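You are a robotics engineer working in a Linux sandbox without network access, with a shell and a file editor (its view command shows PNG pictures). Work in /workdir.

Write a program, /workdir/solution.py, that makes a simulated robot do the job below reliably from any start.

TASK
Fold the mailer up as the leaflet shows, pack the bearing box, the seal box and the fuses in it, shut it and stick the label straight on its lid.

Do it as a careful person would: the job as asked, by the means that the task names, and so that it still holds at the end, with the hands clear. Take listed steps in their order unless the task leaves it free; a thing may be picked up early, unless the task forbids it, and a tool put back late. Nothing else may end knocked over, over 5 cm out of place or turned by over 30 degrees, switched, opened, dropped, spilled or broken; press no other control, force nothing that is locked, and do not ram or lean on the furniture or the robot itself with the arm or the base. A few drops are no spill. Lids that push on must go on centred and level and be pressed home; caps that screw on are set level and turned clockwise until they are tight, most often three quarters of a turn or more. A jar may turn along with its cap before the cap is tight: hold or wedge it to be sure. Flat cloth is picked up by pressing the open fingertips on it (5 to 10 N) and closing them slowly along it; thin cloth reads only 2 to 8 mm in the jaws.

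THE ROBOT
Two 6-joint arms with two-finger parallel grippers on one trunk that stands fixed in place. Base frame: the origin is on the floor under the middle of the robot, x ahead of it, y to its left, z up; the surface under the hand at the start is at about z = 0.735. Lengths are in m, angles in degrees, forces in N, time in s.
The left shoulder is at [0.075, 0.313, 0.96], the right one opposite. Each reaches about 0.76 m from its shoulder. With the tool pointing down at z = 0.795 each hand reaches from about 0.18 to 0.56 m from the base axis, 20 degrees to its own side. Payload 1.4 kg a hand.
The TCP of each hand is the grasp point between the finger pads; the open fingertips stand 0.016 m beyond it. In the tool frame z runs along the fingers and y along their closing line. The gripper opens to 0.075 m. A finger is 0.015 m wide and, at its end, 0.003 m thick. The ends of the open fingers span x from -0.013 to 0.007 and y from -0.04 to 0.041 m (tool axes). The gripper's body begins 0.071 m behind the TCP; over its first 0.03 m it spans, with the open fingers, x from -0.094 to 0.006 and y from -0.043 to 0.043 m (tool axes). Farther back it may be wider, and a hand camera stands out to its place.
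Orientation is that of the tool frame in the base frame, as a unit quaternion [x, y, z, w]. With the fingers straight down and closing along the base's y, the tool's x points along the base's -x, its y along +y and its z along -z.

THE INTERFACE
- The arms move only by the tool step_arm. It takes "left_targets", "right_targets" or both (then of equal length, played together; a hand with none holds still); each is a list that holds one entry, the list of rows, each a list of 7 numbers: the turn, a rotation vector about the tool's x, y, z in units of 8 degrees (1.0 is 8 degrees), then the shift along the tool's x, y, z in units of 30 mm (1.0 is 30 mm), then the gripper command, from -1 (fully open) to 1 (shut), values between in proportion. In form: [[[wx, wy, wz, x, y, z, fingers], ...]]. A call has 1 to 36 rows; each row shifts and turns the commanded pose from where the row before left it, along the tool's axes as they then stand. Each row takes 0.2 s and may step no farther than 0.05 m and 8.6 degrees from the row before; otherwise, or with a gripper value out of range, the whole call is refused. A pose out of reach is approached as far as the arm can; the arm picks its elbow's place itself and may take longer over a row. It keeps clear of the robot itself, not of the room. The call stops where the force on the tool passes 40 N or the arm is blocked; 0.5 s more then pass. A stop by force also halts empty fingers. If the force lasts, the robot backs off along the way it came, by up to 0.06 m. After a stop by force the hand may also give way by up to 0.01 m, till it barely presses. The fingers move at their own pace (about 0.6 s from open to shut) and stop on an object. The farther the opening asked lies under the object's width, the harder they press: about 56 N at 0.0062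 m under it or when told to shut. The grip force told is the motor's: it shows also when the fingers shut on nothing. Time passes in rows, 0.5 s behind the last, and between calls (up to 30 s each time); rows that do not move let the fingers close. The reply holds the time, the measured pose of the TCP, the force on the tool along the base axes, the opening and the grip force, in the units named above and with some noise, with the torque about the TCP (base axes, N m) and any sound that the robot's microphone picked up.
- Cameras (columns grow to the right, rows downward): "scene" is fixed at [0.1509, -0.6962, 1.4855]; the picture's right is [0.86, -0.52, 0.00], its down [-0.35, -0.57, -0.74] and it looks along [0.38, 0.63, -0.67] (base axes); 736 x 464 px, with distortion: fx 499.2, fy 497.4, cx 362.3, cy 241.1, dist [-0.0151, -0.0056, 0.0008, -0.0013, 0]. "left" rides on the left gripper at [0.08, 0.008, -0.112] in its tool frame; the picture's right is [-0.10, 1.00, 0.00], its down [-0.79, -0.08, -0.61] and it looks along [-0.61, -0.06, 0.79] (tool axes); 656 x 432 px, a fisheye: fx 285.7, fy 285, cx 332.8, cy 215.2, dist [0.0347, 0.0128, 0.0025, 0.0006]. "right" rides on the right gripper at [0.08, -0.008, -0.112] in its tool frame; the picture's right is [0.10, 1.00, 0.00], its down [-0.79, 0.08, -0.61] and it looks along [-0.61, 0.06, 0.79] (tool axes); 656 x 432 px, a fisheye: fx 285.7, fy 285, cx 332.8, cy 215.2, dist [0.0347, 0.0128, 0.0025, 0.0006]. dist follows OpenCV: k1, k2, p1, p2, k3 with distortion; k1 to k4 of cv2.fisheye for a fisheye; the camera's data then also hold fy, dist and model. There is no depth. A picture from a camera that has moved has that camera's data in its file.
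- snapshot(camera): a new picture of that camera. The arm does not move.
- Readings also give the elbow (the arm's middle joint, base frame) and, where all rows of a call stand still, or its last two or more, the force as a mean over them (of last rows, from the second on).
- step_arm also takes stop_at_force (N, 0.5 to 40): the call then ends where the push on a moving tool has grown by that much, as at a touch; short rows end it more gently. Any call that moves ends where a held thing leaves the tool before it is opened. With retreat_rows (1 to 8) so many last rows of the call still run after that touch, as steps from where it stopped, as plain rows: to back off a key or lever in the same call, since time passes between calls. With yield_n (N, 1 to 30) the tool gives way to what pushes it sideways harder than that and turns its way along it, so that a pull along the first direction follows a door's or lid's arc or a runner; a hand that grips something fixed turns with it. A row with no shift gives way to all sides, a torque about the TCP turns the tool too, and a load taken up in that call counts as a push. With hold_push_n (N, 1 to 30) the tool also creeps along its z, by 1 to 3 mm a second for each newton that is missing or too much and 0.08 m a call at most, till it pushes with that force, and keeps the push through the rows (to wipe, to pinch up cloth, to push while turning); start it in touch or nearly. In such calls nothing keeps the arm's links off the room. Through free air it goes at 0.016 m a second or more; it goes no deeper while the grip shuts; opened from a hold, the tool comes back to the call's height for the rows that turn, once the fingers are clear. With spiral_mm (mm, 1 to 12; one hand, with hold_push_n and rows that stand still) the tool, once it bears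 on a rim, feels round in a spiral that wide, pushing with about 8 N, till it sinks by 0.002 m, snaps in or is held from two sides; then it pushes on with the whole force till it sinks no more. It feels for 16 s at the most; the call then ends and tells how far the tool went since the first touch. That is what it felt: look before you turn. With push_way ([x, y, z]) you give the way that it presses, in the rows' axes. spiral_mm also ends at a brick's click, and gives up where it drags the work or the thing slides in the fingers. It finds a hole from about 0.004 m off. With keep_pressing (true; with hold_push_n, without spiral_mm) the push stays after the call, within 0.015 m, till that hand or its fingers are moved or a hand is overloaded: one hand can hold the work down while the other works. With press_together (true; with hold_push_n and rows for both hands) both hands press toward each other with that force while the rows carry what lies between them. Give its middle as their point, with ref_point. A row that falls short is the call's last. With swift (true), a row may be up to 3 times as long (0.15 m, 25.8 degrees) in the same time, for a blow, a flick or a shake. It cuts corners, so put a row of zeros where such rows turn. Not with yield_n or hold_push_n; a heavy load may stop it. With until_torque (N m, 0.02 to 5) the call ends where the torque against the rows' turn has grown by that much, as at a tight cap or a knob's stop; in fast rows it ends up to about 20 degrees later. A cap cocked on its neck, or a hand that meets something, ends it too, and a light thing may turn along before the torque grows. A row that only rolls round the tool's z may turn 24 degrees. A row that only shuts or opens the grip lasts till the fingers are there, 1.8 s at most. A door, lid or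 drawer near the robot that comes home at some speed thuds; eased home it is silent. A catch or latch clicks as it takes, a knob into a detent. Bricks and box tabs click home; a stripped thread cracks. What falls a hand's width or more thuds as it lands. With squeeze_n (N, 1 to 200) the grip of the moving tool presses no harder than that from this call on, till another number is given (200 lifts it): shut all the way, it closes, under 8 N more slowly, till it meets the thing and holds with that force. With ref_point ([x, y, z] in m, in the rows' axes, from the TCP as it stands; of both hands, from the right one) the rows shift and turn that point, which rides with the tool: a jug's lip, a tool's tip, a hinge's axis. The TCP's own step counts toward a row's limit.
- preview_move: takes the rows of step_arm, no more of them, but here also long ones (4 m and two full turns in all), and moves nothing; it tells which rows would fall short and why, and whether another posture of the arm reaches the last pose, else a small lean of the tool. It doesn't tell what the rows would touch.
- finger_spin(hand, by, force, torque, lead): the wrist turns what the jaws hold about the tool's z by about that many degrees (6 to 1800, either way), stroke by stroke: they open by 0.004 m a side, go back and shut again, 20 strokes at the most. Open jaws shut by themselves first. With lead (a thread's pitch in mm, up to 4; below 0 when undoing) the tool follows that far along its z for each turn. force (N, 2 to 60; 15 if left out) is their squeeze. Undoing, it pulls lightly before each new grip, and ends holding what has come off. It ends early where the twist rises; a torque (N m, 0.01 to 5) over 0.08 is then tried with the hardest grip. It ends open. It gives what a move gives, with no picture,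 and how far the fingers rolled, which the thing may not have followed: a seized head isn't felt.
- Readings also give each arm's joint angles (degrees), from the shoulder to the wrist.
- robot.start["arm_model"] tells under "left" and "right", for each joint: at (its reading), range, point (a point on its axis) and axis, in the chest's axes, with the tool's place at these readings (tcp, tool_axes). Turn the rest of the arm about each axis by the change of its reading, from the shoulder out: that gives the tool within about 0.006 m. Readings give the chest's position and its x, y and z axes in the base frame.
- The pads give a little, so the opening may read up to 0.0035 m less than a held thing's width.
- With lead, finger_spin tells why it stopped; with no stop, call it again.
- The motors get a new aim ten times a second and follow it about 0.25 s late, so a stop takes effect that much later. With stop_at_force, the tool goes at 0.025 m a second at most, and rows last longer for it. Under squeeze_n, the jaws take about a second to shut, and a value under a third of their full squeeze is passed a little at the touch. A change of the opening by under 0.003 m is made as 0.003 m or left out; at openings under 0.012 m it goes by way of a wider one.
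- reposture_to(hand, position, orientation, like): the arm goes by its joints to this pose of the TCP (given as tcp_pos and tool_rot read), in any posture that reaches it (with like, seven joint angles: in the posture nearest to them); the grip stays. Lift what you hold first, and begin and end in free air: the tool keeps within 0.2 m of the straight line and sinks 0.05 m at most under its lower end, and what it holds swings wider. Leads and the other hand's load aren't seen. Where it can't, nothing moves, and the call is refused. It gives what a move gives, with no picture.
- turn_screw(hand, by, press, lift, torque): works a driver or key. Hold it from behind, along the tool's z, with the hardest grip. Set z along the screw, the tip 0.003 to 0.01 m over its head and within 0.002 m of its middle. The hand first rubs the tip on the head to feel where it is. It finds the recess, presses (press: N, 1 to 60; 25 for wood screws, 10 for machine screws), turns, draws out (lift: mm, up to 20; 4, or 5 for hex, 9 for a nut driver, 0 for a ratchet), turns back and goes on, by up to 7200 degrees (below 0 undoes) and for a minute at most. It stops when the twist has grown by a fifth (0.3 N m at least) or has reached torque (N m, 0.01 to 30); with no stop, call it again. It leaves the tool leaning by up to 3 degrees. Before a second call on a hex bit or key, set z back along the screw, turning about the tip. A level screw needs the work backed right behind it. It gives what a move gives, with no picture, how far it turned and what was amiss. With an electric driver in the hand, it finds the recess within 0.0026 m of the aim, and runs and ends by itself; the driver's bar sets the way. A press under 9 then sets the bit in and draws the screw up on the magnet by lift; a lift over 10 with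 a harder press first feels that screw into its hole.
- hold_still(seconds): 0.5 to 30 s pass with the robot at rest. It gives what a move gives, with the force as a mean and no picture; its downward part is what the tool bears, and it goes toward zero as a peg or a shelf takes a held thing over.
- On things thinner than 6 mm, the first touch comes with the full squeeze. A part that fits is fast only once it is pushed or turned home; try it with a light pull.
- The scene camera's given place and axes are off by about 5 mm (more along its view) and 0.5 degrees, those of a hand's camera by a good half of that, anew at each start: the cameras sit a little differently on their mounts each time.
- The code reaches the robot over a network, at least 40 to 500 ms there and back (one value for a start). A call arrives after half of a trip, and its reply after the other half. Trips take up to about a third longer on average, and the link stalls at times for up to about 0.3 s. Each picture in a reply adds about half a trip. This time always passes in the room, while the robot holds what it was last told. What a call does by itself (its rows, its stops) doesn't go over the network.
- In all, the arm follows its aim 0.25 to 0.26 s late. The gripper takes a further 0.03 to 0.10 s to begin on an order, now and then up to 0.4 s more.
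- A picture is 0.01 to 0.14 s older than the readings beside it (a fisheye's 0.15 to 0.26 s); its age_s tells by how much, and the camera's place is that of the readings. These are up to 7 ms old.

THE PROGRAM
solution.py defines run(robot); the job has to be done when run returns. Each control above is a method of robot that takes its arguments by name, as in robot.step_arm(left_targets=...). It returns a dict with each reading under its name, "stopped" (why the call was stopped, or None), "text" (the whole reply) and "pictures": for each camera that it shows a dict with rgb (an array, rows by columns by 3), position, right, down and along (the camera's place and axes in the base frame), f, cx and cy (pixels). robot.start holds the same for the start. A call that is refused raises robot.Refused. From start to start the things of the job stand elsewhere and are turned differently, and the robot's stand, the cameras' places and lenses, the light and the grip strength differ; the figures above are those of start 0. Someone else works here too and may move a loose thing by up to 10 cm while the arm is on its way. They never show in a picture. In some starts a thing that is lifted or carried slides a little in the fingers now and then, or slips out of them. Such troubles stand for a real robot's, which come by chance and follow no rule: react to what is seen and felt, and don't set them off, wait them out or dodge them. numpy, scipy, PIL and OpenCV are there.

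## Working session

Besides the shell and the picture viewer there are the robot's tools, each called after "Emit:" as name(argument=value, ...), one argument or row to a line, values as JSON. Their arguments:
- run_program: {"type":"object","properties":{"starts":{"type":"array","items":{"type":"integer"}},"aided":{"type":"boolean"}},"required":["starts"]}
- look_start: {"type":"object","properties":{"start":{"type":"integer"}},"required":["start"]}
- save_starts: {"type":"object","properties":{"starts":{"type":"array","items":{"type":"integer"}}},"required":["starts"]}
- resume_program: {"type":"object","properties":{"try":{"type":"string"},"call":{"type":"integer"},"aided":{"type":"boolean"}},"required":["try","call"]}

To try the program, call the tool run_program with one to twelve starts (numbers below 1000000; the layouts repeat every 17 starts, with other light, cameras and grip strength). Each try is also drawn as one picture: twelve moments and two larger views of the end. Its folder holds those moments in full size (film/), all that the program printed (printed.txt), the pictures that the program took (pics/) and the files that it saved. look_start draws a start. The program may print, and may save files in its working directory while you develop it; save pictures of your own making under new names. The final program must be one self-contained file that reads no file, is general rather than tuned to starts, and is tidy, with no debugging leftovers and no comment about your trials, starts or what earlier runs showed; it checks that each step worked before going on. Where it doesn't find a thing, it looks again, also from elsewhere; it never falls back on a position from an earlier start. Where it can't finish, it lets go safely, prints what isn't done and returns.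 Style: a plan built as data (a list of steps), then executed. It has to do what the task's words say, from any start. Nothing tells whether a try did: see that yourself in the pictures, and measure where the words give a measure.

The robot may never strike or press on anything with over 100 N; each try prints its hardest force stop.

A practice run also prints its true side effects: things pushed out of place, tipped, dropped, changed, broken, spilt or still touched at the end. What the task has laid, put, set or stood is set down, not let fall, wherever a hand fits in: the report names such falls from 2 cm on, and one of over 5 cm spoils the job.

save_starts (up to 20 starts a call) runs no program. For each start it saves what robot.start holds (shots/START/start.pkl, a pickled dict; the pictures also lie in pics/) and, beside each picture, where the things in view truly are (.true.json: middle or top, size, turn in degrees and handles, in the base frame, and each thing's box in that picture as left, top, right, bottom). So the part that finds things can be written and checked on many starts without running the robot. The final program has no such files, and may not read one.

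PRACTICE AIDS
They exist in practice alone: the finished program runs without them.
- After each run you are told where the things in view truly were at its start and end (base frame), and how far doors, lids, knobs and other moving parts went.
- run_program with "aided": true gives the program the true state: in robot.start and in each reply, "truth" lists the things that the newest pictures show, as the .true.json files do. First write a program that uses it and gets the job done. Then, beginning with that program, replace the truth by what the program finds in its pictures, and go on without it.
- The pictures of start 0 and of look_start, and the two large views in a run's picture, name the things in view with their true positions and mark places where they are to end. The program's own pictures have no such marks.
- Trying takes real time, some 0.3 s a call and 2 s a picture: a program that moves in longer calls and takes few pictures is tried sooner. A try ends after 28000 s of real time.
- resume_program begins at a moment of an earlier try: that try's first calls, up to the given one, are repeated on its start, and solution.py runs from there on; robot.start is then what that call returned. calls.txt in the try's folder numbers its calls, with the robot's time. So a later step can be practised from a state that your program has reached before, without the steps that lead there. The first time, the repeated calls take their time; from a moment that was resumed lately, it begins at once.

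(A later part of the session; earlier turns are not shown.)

View /workdir/tmp/m.png

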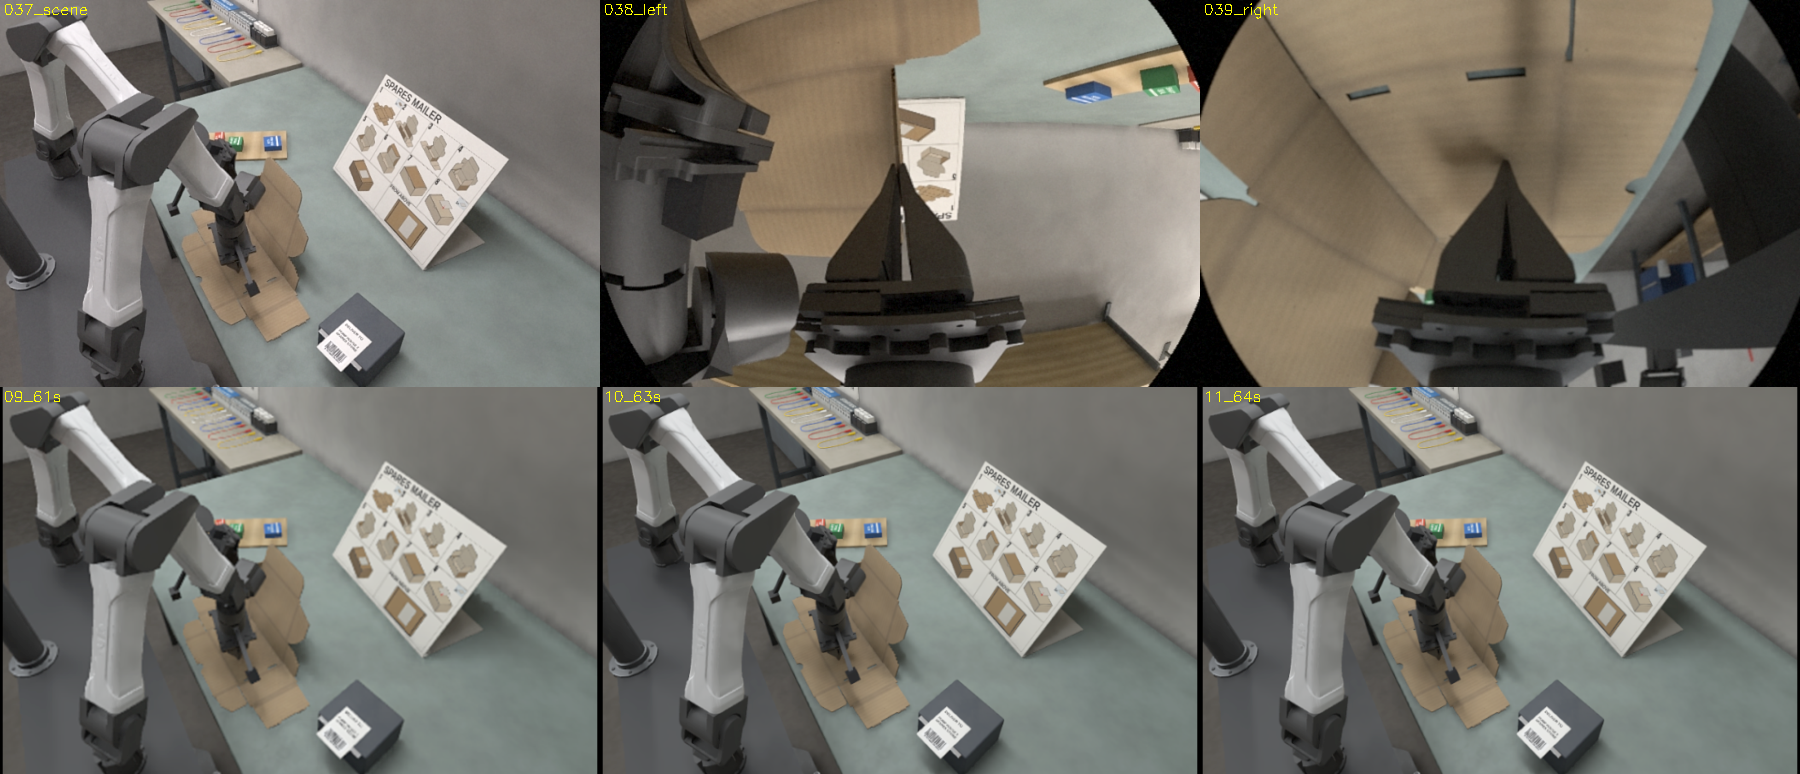

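```bash
cd /workdir && ls -la . src dev runs
```

```text
.:
total 76
drwxr-xr-x  9 agent agent  4096 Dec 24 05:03 .
drwxr-xr-x 22 root  root   4096 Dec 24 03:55 ..
drwxr-xr-x  2 agent agent  4096 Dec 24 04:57 dev
-rw-r--r--  1 agent agent    74 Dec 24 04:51 mk.sh
drwxr-xr-x  2 agent agent  4096 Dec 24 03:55 pics
drwxr-xr-x 23 agent agent  4096 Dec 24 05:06 runs
drwxr-xr-x 19 agent agent  4096 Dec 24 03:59 shots
-rw-r--r--  1 agent agent 30923 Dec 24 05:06 solution.py
drwxr-xr-x  2 agent agent  4096 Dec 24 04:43 src
drwxr-xr-x  3 agent agent  4096 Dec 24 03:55 start0
drwxr-xr-x  2 agent agent  4096 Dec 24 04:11 tmp

dev:
total 116
drwxr-xr-x 2 agent agent 4096 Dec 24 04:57 .
drwxr-xr-x 9 agent agent 4096 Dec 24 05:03 ..
-rw-r--r-- 1 agent agent 2751 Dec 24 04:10 cal1.py
-rw-r--r-- 1 agent agent 2568 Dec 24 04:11 cal2.py
-rw-r--r-- 1 agent agent 2659 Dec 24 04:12 cal3.py
-rw-r--r-- 1 agent agent 2039 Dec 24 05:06 dry.py
-rw-r--r-- 1 agent agent 1392 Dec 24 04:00 e1.py
-rw-r--r-- 1 agent agent 1275 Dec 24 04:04 e2.py
-rw-r--r-- 1 agent agent 1241 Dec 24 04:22 e3.py
-rw-r--r-- 1 agent agent  917 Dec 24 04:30 e4.py
-rw-r--r-- 1 agent agent 1752 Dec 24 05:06 e5.py
-rw-r--r-- 1 agent agent  798 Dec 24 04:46 e6.py
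-rw-r--r-- 1 agent agent  918 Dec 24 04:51 e7.py
-rw-r--r-- 1 agent agent 1228 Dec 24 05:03 e8.py
-rw-r--r-- 1 agent agent  427 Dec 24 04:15 env.py
-rw-r--r-- 1 agent agent 3724 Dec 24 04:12 fit0.py
-rw-r--r-- 1 agent agent 1031 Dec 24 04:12 fit1.py
-rw-r--r-- 1 agent agent  571 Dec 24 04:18 kp.py
-rw-r--r-- 1 agent agent 5507 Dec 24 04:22 lab.py
-rw-r--r-- 1 agent agent 3614 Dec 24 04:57 lab2.py
-rw-r--r-- 1 agent agent 4478 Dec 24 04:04 lib0.py
-rw-r--r-- 1 agent agent  675 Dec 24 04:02 mont.py
-rw-r--r-- 1 agent agent 1103 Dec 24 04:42 ov.py
-rw-r--r-- 1 agent agent 2204 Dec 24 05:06 prim.py
-rw-r--r-- 1 agent agent 1182 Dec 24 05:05 t.py
-rw-r--r-- 1 agent agent  625 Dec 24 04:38 top.py
-rw-r--r-- 1 agent agent 1886 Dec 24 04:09 util.py

runs:
total 92
drwxr-xr-x 23 agent agent 4096 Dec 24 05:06 .
drwxr-xr-x  9 agent agent 4096 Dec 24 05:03 ..
drwxr-xr-x  4 agent agent 4096 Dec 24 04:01 002_start0
drwxr-xr-x  4 agent agent 4096 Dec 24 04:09 003_start0
drwxr-xr-x  4 agent agent 4096 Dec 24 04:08 003_start3
drwxr-xr-x  4 agent agent 4096 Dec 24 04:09 003_start6
drwxr-xr-x  4 agent agent 4096 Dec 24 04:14 004_start0
drwxr-xr-x  4 agent agent 4096 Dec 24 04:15 005_start0
drwxr-xr-x  4 agent agent 4096 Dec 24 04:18 006_start0
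drwxr-xr-x  4 agent agent 4096 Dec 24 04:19 007_start0
drwxr-xr-x  4 agent agent 4096 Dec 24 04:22 008_start0
drwxr-xr-x  4 agent agent 4096 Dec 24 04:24 009_start0
drwxr-xr-x  3 agent agent 4096 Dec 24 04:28 010_start0
drwxr-xr-x  3 agent agent 4096 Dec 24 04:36 011_start0
drwxr-xr-x  4 agent agent 4096 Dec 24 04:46 012_start0
drwxr-xr-x  4 agent agent 4096 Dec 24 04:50 013_start0
drwxr-xr-x  4 agent agent 4096 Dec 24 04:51 013_start5
drwxr-xr-x  4 agent agent 4096 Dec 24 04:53 014_start0
drwxr-xr-x  4 agent agent 4096 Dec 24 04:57 015_start0
drwxr-xr-x  4 agent agent 4096 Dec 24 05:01 016_start0
drwxr-xr-x  4 agent agent 4096 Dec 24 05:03 017_start0
drwxr-xr-x  4 agent agent 4096 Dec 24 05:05 018_start0
drwxr-xr-x  4 agent agent 4096 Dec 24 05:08 019_start0

src:
total 44
drwxr-xr-x 2 agent agent 4096 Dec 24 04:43 .
drwxr-xr-x 9 agent agent 4096 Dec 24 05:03 ..
-rw-r--r-- 1 agent agent 2183 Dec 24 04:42 a_geom.py
-rw-r--r-- 1 agent agent 4291 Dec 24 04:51 b_arm.py
-rw-r--r-- 1 agent agent 3044 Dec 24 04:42 c_mailer.py
-rw-r--r-- 1 agent agent 4644 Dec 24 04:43 d_room.py
-rw-r--r-- 1 agent agent 7361 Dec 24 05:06 e_motion.py
-rw-r--r-- 1 agent agent 1830 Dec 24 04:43 f_bench.py
```

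```bash
cd /workdir && cat src/a_geom.py src/b_arm.py src/c_mailer.py src/d_room.py
```

```text
from collections import namedtuple
from functools import cached_property

import cv2
import numpy as np
from scipy.spatial.distance import cdist
from scipy.spatial.transform import Rotation

HANDS = ("left", "right")
SIDE = {"left": 1, "right": -1}
OTHER = {"left": "right", "right": "left"}


# ---------------------------------------------------------------- geometry

def unit(v):
    v = np.asarray(v, float)
    return v / np.linalg.norm(v, axis=-1, keepdims=True)


def rot(vector):
    return cv2.Rodrigues(np.asarray(vector, float))[0]


def rotvec(R):
    return Rotation.from_matrix(R).as_rotvec() if R[0, 0] + R[1, 1] + R[2, 2] < 0 else _small_rotvec(R)


def _small_rotvec(R):
    v = 0.5 * np.array([R[2, 1] - R[1, 2], R[0, 2] - R[2, 0], R[1, 0] - R[0, 1]])
    s = np.sqrt(v @ v)
    return v if s < 1e-9 else v * np.arctan2(s, 0.5 * (R[0, 0] + R[1, 1] + R[2, 2] - 1)) / s


def rot_x(degrees):
    return rot([np.radians(degrees), 0, 0])


def rot_y(degrees):
    return rot([0, np.radians(degrees), 0])


def rot_z(degrees):
    return rot([0, 0, np.radians(degrees)])


def sind(degrees):
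    return np.sin(np.radians(degrees))


def cosd(degrees):
    return np.cos(np.radians(degrees))


def pose(R=np.eye(3), p=(0, 0, 0)):
    T = np.eye(4)
    T[:3, :3], T[:3, 3] = R, p
    return T


def shift(x, y, z):
    return pose(p=(x, y, z))


def nudge(six):
    """A pose from a rotation vector and a shift."""
    return pose(rot(six[:3]), six[3:])


def inverse(T):
    return pose(T[:3, :3].T, -T[:3, :3].T @ T[:3, 3])


def carry(T, points):
    return np.asarray(points, float) @ T[:3, :3].T + T[:3, 3]


def between(A, B, t):
    return pose(A[:3, :3] @ rot(t * rotvec(A[:3, :3].T @ B[:3, :3])), A[:3, 3] + t * (B[:3, 3] - A[:3, 3]))


def apart(A, B):
    """Distance and angle in degrees between two poses."""
    return np.linalg.norm(A[:3, 3] - B[:3, 3]), np.degrees(np.linalg.norm(rotvec(A[:3, :3].T @ B[:3, :3])))


def axes(z, x):
    """The orientation with this z axis and its x axis nearest to the given one."""
    z = unit(z)
    x = unit(x - z * np.dot(x, z))
    return np.column_stack([x, np.cross(z, x), z])


DOWN = np.diag([-1.0, 1.0, -1.0])


# ---------------------------------------------------------------- the arms

JOINTS = [0, 1, 3, 4, 5, 6]
TIP = shift(0, 0, 16)
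FULL_OPENING = 75.0
LINK_MASSES = np.array([1.4, 1.0, 0.47, 0.4, 0.75])
JOINT_FLEX = np.radians([0, 0.04, 0.0, 0.29, 0.26, 0])
JOINT_PLAY = np.radians([0, 0, 0, 0.09, 0.07, 0])
JOINT_BACKLASH = np.radians([0.13, 0.02, 0, 0.01, 0.02, 0.02])
JOINT_LAG = np.radians([0.14, 0.35, 0.2, 0.32, 0.27, 0.22])
JOINT_STIFFNESS = 1000 * np.array([80, 80, 80, 10.5, 10, 10])
LOAD_FLEX = np.radians([0.035, 0.035, 0.035, 0.28, 0.28, 0.28]) / 1000
READY_POSTURE = np.radians([25, 35, 80, 55, 90, 0])
# The errors of an arm: joint offsets, then turn and shift of its camera, then of its base.
ERROR_MEAN = np.r_[np.zeros(12), np.radians([0, -0.9, 0]), 0, 0, 0]
ERROR_SPREAD = np.r_[np.radians([0.6, 0.5, 0.5, 4, 3, 4]), [0.005] * 3, [2.2] * 3,
                     np.radians([0.3, 0.4, 0.1]), 14, 8, 6]


def cross(a, b):
    return a[..., [1, 2, 0]] * b[..., [2, 0, 1]] - a[..., [2, 0, 1]] * b[..., [1, 2, 0]]


class Arm:
    """Kinematics of one arm, as its motors read it and as it truly stands."""

    def __init__(self, start, name):
        model = start["arm_model"][name]
        chest = pose(np.array(start["chest axes"]).T, 1000 * np.array(start["chest position"]))
        self.name = name
        self.at = np.radians(model["at"])[JOINTS]
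        self.limits = np.radians(model["range"])[JOINTS]
        self.points = carry(chest, 1000 * np.array(model["point"])[JOINTS])
        self.axes = unit(np.array(model["axis"])[JOINTS] @ chest[:3, :3].T)
        tool = chest @ pose(np.array(model["tool_axes"]).T, 1000 * np.array(model["tcp"]))
        self.tool = pose(Rotation.from_matrix(tool[:3, :3]).as_matrix(), tool[:3, 3]) @ TIP
        self.errors = ERROR_MEAN.copy()

    def chain(self, q):
        """The fingertip pose, the joint axes and points on them at these joint angles."""
        R, t = np.eye(3), np.zeros(3)
        joint_axes, points = np.empty((6, 3)), np.empty((6, 3))
        for i in range(6):
            joint_axes[i], points[i] = R @ self.axes[i], R @ self.points[i] + t
            R = R @ rot(self.axes[i] * (q[i] - self.at[i]))
            t = points[i] - R @ self.points[i]
        return pose(R, t) @ self.tool, joint_axes, points

    def sag(self, q):
        T, joint_axes, p = self.chain(q)
        centres = np.array([(p[1] + p[2]) / 2, (p[2] + p[3]) / 2, (p[3] + p[4]) / 2, p[5], carry(T, [-44, 0, -101])])
        moments = np.array([LINK_MASSES[max(j - 1, 0):] @ (centres[max(j - 1, 0):] - p[j]) for j in range(6)])
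        torque = 0.00981 * (joint_axes[:, 1] * moments[:, 0] - joint_axes[:, 0] * moments[:, 1])
        return JOINT_FLEX * torque + JOINT_PLAY * np.tanh(torque / 0.05)

    def base(self, errors):
        foot = pose(p=self.points[0])
        return foot @ nudge(errors[12:]) @ inverse(foot)

    def true_pose(self, q):
        return self.base(self.errors) @ self.chain(q + self.errors[:6] + self.sag(q))[0]

    def _solve(self, T, q, low, high, rounds):
        for _ in range(rounds):
            F, joint_axes, points = self.chain(q)
            miss = np.concatenate([T[:3, 3] - F[:3, 3], 200 * rotvec(T[:3, :3] @ F[:3, :3].T)])
            if miss @ miss < 1e-4:
                break
            J = np.hstack([cross(joint_axes, F[:3, 3] - points), 200 * joint_axes]).T
            step = np.linalg.solve(J.T @ J + 30 * np.eye(6), J.T @ miss)
            q = np.clip(q + step * min(1, 0.4 / np.abs(step).max()), low, high)
        return q, np.sqrt(miss @ miss)

    def read_angles(self, T, q):
        """The joint angles at which the motors read this fingertip pose."""
        return self._solve(T, q, -np.pi, np.pi, 8)[0]

    def angles_for(self, T, q, margin=2.5, rounds=25):
        """Joint readings near q that truly put the fingertips at T, and by how much they miss."""
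        goal = inverse(self.base(self.errors)) @ T
        low, high = self.limits[:, 0] + np.radians(margin), self.limits[:, 1] - np.radians(margin)
        low[2] = max(low[2], np.radians(18 + margin))
        for _ in range(2):
            extra = self.errors[:6] + self.sag(q)
            q, miss = self._solve(goal, q + extra, low + extra, high + extra, rounds)
            q = q - extra
        return q, miss


# ---------------------------------------------------------------- the mailer
# Its frame lies on the table under the middle of the base: u runs to the lid, v to the left.

CARD = 3.0
Panel = namedtuple("Panel", "parent hinge outward corners")


def both_sides(half):
    return half + [(u, -v) for u, v in reversed(half)]


def cut_blank():
    panels = {
        "base": Panel(None, (0, 0), (1, 0), both_sides([(56.5, 93.3), (-56.5, 93.3)])),
        "front wall": Panel("base", (-56.5, 0), (-1, 0), both_sides([(-56.5, 89.85), (-114.7, 89.85)])),
        "back wall": Panel("base", (56.5, 0), (1, 0), both_sides([(114.4, 89.85), (56.5, 89.85)])),
        "lid": Panel("back wall", (114.4, 0), (1, 0), both_sides([(224.2, 82.1), (114.4, 82.1)])),
        "tuck flap": Panel("lid", (224.2, 0), (1, 0), both_sides(
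            [(277.5, 56), (274.5, 67), (266.5, 74.7), (255.5, 77.6), (224.2, 77.6)])),
    }
    ear = [(113, 89.85), (111.5, 116.7), (98.2, 142.6), (64, 142.6), (60, 139), (60, 89.85)]
    wing = [(218.4, 82.1), (203.2, 131.6), (164.5, 131.6), (141.3, 117.2), (129.2, 106.3), (121.1, 95.3), (117, 82.1)]
    for side, sign in SIDE.items():
        for name, parent, corners in (
                ("front ear", "front wall", [(-u, v) for u, v in reversed(ear)]),
                ("back ear", "back wall", ear),
                ("lid wing", "lid", wing),
                ("outer wall", "base", [(58, 93.3), (58, 151.35), (-58, 151.35), (-58, 93.3)]),
                ("wall top", side + " outer wall", [(54.5, 151.35), (54.5, 158.1), (-54.5, 158.1), (-54.5, 151.35)]),
                ("inner wall", side + " wall top", [(54.3, 158.1), (51, 215.2), (-51, 215.2), (-54.3, 158.1)])):
            mirrored = [(u, sign * v) for u, v in corners][::sign]
            panels[f"{side} {name}"] = Panel(parent, (0, mirrored[0][1]), (0, sign), mirrored)
    return panels


PANELS = cut_blank()
CREASES = [name for name in PANELS if name != "base"]


def crease_line(name):
    """A point of a crease and the axis round which it folds up, in the flat blank."""
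    panel = PANELS[name]
    return np.array([*panel.hinge, CARD / 2]), np.array([panel.outward[1], -panel.outward[0], 0.0])


class Mailer:
    """Where the mailer stands and how far each crease is folded, in degrees."""

    def __init__(self, frame, folds=None):
        self.frame = frame
        self.folds = {**dict.fromkeys(CREASES, 0.0), **(folds or {})}

    def folded(self, folds):
        return Mailer(self.frame, {**self.folds, **folds})

    @cached_property
    def panels(self):
        """For each panel, the pose that takes its points from the flat blank to the room."""
        poses = {"base": self.frame}
        for name in CREASES:
            point, axis = crease_line(name)
            R = rot(axis * np.radians(self.folds[name]))
            poses[name] = poses[PANELS[name].parent] @ pose(R, point - R @ point)
        return poses

    def solids(self):
        return {name: Solid(T, PANELS[name].corners, CARD) for name, T in self.panels.items()}


# ---------------------------------------------------------------- keeping clear of things

Solid = namedtuple("Solid", "pose corners height")


def block(T, length, width, height):
    """A box that stands on the origin of T."""
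    return Solid(T, both_sides([(length / 2, width / 2), (-length / 2, width / 2)]), height)


def finger_balls():
    balls = []
    for back, flare, radius in ((2, 5, 1.5), (8, 11, 2.2), (15, 18, 3), (23, 26, 4), (32, 36, 5.3),
                                (42, 50, 7), (53, 80, 9), (66, 104, 11)):
        for x in np.linspace(6 - radius, radius - flare, int(np.ceil((6 + flare) / (5 + 1.5 * radius)))):
            balls.append((x, radius, -back, radius))
    return np.array(balls)


FINGER_BALLS = finger_balls()
PALM_BALLS = np.array(
    [(x, y, -89, 11) for x in np.linspace(-88, -4, 5) for y in np.linspace(-34, 34, 4)]
    + [(-44, 0, -back, 31) for back in (118, 140, 165)]
    + [(x, 0, -131, 11) for x in (0, 20, 40, 60)] + [(85, 0, -133, 22)])


def hand_balls(T, opening):
    """Balls (centre, radius) that fill a hand whose fingertips are at T."""
    finger = FINGER_BALLS + [0, opening / 2, 0, 0]
    balls = np.vstack([finger, finger * [1, -1, 1, 1], PALM_BALLS])
    return np.column_stack([carry(T, balls[:, :3]), balls[:, 3]])


def arm_balls(arm, q, opening):
    T, joint_axes, (_, shoulder, elbow, wrist, knuckle, _) = arm.chain(q + arm.errors[:6])
    forearm = elbow + rot(joint_axes[2] * np.radians(-35)) @ unit(wrist - elbow) * 80
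    links = np.array([(*(shoulder + t * (elbow - shoulder)), 48) for t in (0.25, 0.5, 0.75, 1)]
                     + [(*(forearm + t * (wrist - forearm)), 40) for t in (0, 0.25, 0.5, 0.75, 1)]
                     + [(*knuckle, 40), (*(knuckle - 35 * joint_axes[4]), 38), (*carry(T, [-44, 0, -195]), 36)])
    base = arm.base(arm.errors)
    links[:, :3] = carry(base, links[:, :3])
    return np.vstack([hand_balls(base @ T, opening), links])


def ball_gap(a, b):
    return (cdist(a[:, :3], b[:, :3]) - a[:, 3:] - b[:, 3]).min()


class Obstacles:
    def __init__(self, solids):
        self.names = list(solids)
        self.planes = np.zeros((len(solids), 12, 4))
        for planes, (T, corners, height) in zip(self.planes, solids.values()):
            corners = np.array(corners, float)
            normals = unit((np.roll(corners, -1, 0) - corners)[:, ::-1] * [1, -1])
            sides = np.column_stack([normals, np.zeros(len(corners)), -(normals * corners).sum(1)])
            planes[:] = np.vstack([[0, 0, -1, 0], [0, 0, 1, -height], np.resize(sides, (10, 4))]) @ inverse(T)

    def gaps(self, balls):
        """How far the balls stay from each solid."""
        beyond = self.planes[..., :3] @ balls[:, :3].T + self.planes[..., 3:]
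        over, beside = beyond[:, :2].max(1), beyond[:, 2:].max(1)
        distance = np.hypot(over.clip(0), beside.clip(0)) + np.maximum(over, beside).clip(None, 0)
        return (distance - balls[:, 3]).min(1)


def find_route(arm, begin, end, opening, obstacles, other_arm):
    """Postures that lead from begin to end, clear of the obstacles and the other arm; None if there are none."""
    def survey(q):
        balls = arm_balls(arm, q, opening)
        return balls[0, :3], np.append(obstacles.gaps(balls), ball_gap(balls, other_arm) - 15)

    ends = [survey(begin), survey(end)]

    def clear(a, b):
        count = 2 + int(np.degrees(np.abs(b - a)) @ [8, 8, 7, 5, 4, 2] / 20)
        for t in sorted(np.arange(1, count + 1) / count, key=lambda t: t * 7.3 % 1):
            tip, gaps = survey(a + t * (b - a))
            needed = np.min([np.minimum(g - 2 + 0.2 * np.linalg.norm(tip - p), 22) for p, g in ends], axis=0)
            if (gaps < needed).any():
                return False
        return True

    def near(q, by):
        return arm.angles_for(shift(*by) @ arm.true_pose(q), q, rounds=6)[0]

    if clear(begin, end):
        return [end]
    chance = np.random.default_rng(0)
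    exits, entries = [begin], [end]
    for turn in range(120):
        for origin, own, others in ((begin, exits, entries), (end, entries, exits)):
            by = [0, 0, 50 + 50 * turn] if turn < 3 else chance.normal([-30, 70 * SIDE[arm.name], 110], [70, 90, 60])
            via = near(origin if turn < 10 else origin + chance.random() * (others[0] - origin), by)
            if clear(origin, via):
                own.append(via)
                for other in others:
                    if clear(via, other):
                        middle = [via] if other is others[0] else [via, other]
                        return (middle if own is exits else middle[::-1]) + [end]
    return None
```

```bash
cd /workdir && cat src/e_motion.py src/f_bench.py
```

```text
# ---------------------------------------------------------------- moving the hands

NO_FORCE = np.zeros(3)


class Trouble(Exception):
    """A step did not go as it should."""


class Aim(namedtuple("Aim", "pose opening force pad", defaults=(NO_FORCE, 0))):
    """Where a hand is to be and how it is to push. The pad that pushes lies on side -1 or 1 of the tool's y."""

    @property
    def point(self):
        return carry(self.pose, [0, self.pad * self.opening / 2, 0])

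    def moved(self, by):
        return self._replace(pose=shift(*by) @ self.pose)

    def toward(self, goal, t):
        return Aim(between(self.pose, goal.pose, t), *(a + t * (b - a) for a, b in zip(self[1:], goal[1:])))


def aim_in(frame, R, point, opening, force=NO_FORCE, pad=0):
    return Aim(frame @ pose(R, point) @ shift(0, -pad * opening / 2, 0), opening, frame[:3, :3] @ force, pad)


class Hands:
    """Moves the fingertips to true places. The joints are soft, so a push is made by aiming beyond the place."""

    def __init__(self, robot):
        self.robot = robot
        self.reply = robot.start
        self.arms = {hand: Arm(robot.start, hand) for hand in HANDS}
        self.command, self.angles, self.led, self.aims = {}, {}, {}, {}
        self.heading = {hand: np.zeros(6) for hand in HANDS}
        for hand in HANDS:
            self.take_readings(hand)

    def read_pose(self, hand):
        R = Rotation.from_quat(self.reply[hand + "_tool_rot"]).as_matrix()
        return pose(R, 1000 * np.array(self.reply[hand + "_tcp_pos"])) @ TIP

    def read_angles(self, hand):
        return self.arms[hand].read_angles(self.read_pose(hand), np.radians(self.reply[hand + "_joint angles"])[JOINTS])

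    def opening(self, hand):
        return 1000 * self.reply[hand + "_grip_width"]

    def take_readings(self, hand):
        self.command[hand], self.angles[hand] = self.read_pose(hand), self.read_angles(hand)
        opening = self.aims[hand].opening if hand in self.aims else self.opening(hand)
        self.aims[hand] = Aim(self.arms[hand].true_pose(self.angles[hand]), opening)

    def state(self, hand):
        """Where the hand truly is and how it pushes."""
        arm, q, aim = self.arms[hand], self.read_angles(hand), self.aims[hand]
        torque = JOINT_STIFFNESS * (arm.read_angles(self.command[hand], q) - q - JOINT_LAG * self.heading[hand])
        weight = 1 / (JOINT_STIFFNESS * JOINT_LAG)
        force = np.linalg.lstsq(self.levers(hand, q, aim) * weight[:, None], torque * weight, rcond=None)[0]
        return Aim(arm.true_pose(q - self.give(hand, torque)), self.opening(hand), force, aim.pad)

    def levers(self, hand, q, aim):
        T, joint_axes, points = self.arms[hand].chain(q)
        return cross(joint_axes, aim._replace(pose=T).point - points)

    def give(self, hand, torque):
        """How far the links stay behind their motors."""
        return LOAD_FLEX * torque + JOINT_BACKLASH * np.clip(self.heading[hand] + torque / 400, -1, 1)

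    def lead(self, hand, q, aim):
        """The pose to command for this aim. A push is eased where the arm would count as blocked."""
        arm, torque = self.arms[hand], self.levers(hand, q, aim) @ aim.force
        for share in 0.96 ** np.arange(40):
            self.led[hand] = (q + JOINT_LAG * self.heading[hand] + share * torque / JOINT_STIFFNESS
                              + self.give(hand, share * torque))
            command = arm.chain(self.led[hand])[0]
            distance, angle = apart(command, arm.chain(q)[0])
            if distance < min(24 + 4.9 * share * np.linalg.norm(aim.force), 135) and angle < 24:
                break
        return command

    def row(self, hand, q, aim):
        self.heading[hand] = np.clip(self.heading[hand] + (q - self.angles[hand]) / np.radians(0.1), -1, 1)
        command = self.lead(hand, q, aim)
        step = TIP @ inverse(self.command[hand]) @ command @ inverse(TIP)
        turn, slide = np.degrees(rotvec(step[:3, :3])), step[:3, 3]
        share = 1 / max(1, np.linalg.norm(turn) / 8.4, np.linalg.norm(slide) / 48)
        self.command[hand] = self.command[hand] @ inverse(TIP) @ nudge(share * np.r_[np.radians(turn), slide]) @ TIP
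        self.angles[hand], self.aims[hand] = q, aim
        return np.r_[share * turn / 8, share * slide / 30, np.clip(1 - 2 * aim.opening / FULL_OPENING, -1, 1)].tolist()

    def play(self, tracks, **options):
        """Runs lists of (joint angles, aim), one entry for each row."""
        for first in range(0, max(map(len, tracks.values())), 36):
            count = min(36, max(map(len, tracks.values())) - first)
            rows = {hand + "_targets": [[self.row(hand, *track[min(first + i, len(track) - 1)]) for i in range(count)]]
                    for hand, track in tracks.items()}
            self.reply = self.robot.step_arm(**rows, **options)
            if self.reply["stopped"] or "out of reach" in self.reply["text"]:
                for hand in HANDS:
                    if self.reply["stopped"] or hand + " hand out of reach" in self.reply["text"]:
                        self.take_readings(hand)
                raise Trouble(self.reply["stopped"] or "a place was out of reach")

    def move(self, pace=10, squeeze=None, **ways):
        """Leads each hand straight through its aims, by about pace mm a row; two hands keep in step."""
        ways = {hand: way if isinstance(way, list) else [way] for hand, way in ways.items()}
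        tracks = {hand: [(self.angles[hand], self.aims[hand])] for hand in ways}
        for leg in range(max(map(len, ways.values()))):
            ends = {hand: (tracks[hand][-1][1], way[min(leg, len(way) - 1)]) for hand, way in ways.items()}
            count = int(np.ceil(max(max(*np.divide(apart(a.pose, b.pose), (pace, min(pace, 6))), 0.5,
                                        np.linalg.norm(a.force - b.force) / 4) for a, b in ends.values())))
            for hand, (begin, end) in ends.items():
                for i in range(1, count + 1):
                    aim = begin.toward(end, i / count)
                    q, miss = self.arms[hand].angles_for(aim.pose, tracks[hand][-1][0])
                    if miss > 8:
                        raise Trouble(f"the {hand} hand cannot reach its aim")
                    tracks[hand].append((q, aim))
        self.play({hand: track[1:] for hand, track in tracks.items()}, **({"squeeze_n": squeeze} if squeeze else {}))

    def swing(self, **routes):
        """Leads each hand by its joints along a route: (list of joint angles, aim at its end)."""
        tracks = {}
        for hand, (postures, goal) in routes.items():
            arm, tracks[hand] = self.arms[hand], []
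            for a, b in zip([self.angles[hand], *postures], postures):
                distance, angle = apart(arm.chain(a)[0], arm.chain(b)[0])
                count = int(np.ceil(max(distance / 36, angle / 7, np.degrees(np.abs(b - a).max()) / 7, 0.5)))
                shares = np.cumsum([0.5] + [1] * (count - 1) + [0.4, 0.1])
                tracks[hand] += [(a + (b - a) * share / shares[-1], goal) for share in shares]
        self.play(tracks)

    def grip(self, hand, opening, squeeze=None):
        self.move(squeeze=squeeze, **{hand: [self.aims[hand]._replace(opening=opening)] * 3})

    def wait(self, seconds):
        self.reply = self.robot.hold_still(seconds=seconds)


# ---------------------------------------------------------------- the bench

TABLE = 735.0
ROBOT_SOLIDS = {"table": block(shift(600, 0, TABLE - 50), 1200, 3000, 50),
                "platform": block(shift(0, 0, 845), 290, 820, 55),
                "column": block(shift(-40, 0, 890), 200, 260, 900)}


def tool(hand, yaw=0, out=0, back=0):
    """Fingers down and turned inward by yaw; the hand then leans out to its own side and back to the robot."""
    return rot_y(-back) @ rot_x(-SIDE[hand] * out) @ rot_z(-SIDE[hand] * yaw) @ DOWN


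class Bench:
    """The hands and what is known of the things before them."""

    def __init__(self, robot):
        self.robot = robot
        self.hands = Hands(robot)
        self.solids = dict(ROBOT_SOLIDS)
        self.mailer = None

    def obstacles(self):
        return Obstacles({**self.solids, **(self.mailer.solids() if self.mailer else {})})

    def balls(self, hand):
        return arm_balls(self.hands.arms[hand], self.hands.angles[hand], self.hands.aims[hand].opening)

    def posture(self, hand, T):
        return self.hands.arms[hand].angles_for(T, READY_POSTURE * [-SIDE[hand], 1, 1, 1, 1, 1])

    def go(self, hand, aim):
        """Takes a hand through free air to this aim."""
        hands = self.hands
        end, miss = self.posture(hand, aim.pose)
        opening = max(aim.opening, hands.aims[hand].opening)
        route = miss < 8 and find_route(hands.arms[hand], hands.angles[hand], end, opening,
                                        self.obstacles(), self.balls(OTHER[hand]))
        if not route:
            raise Trouble(f"the {hand} hand finds no way to its aim")
        hands.swing(**{hand: (route, aim)})

    def aim(self, R, point, opening, force=NO_FORCE, pad=0):
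        return aim_in(self.mailer.frame, R, point, opening, force, pad)
```

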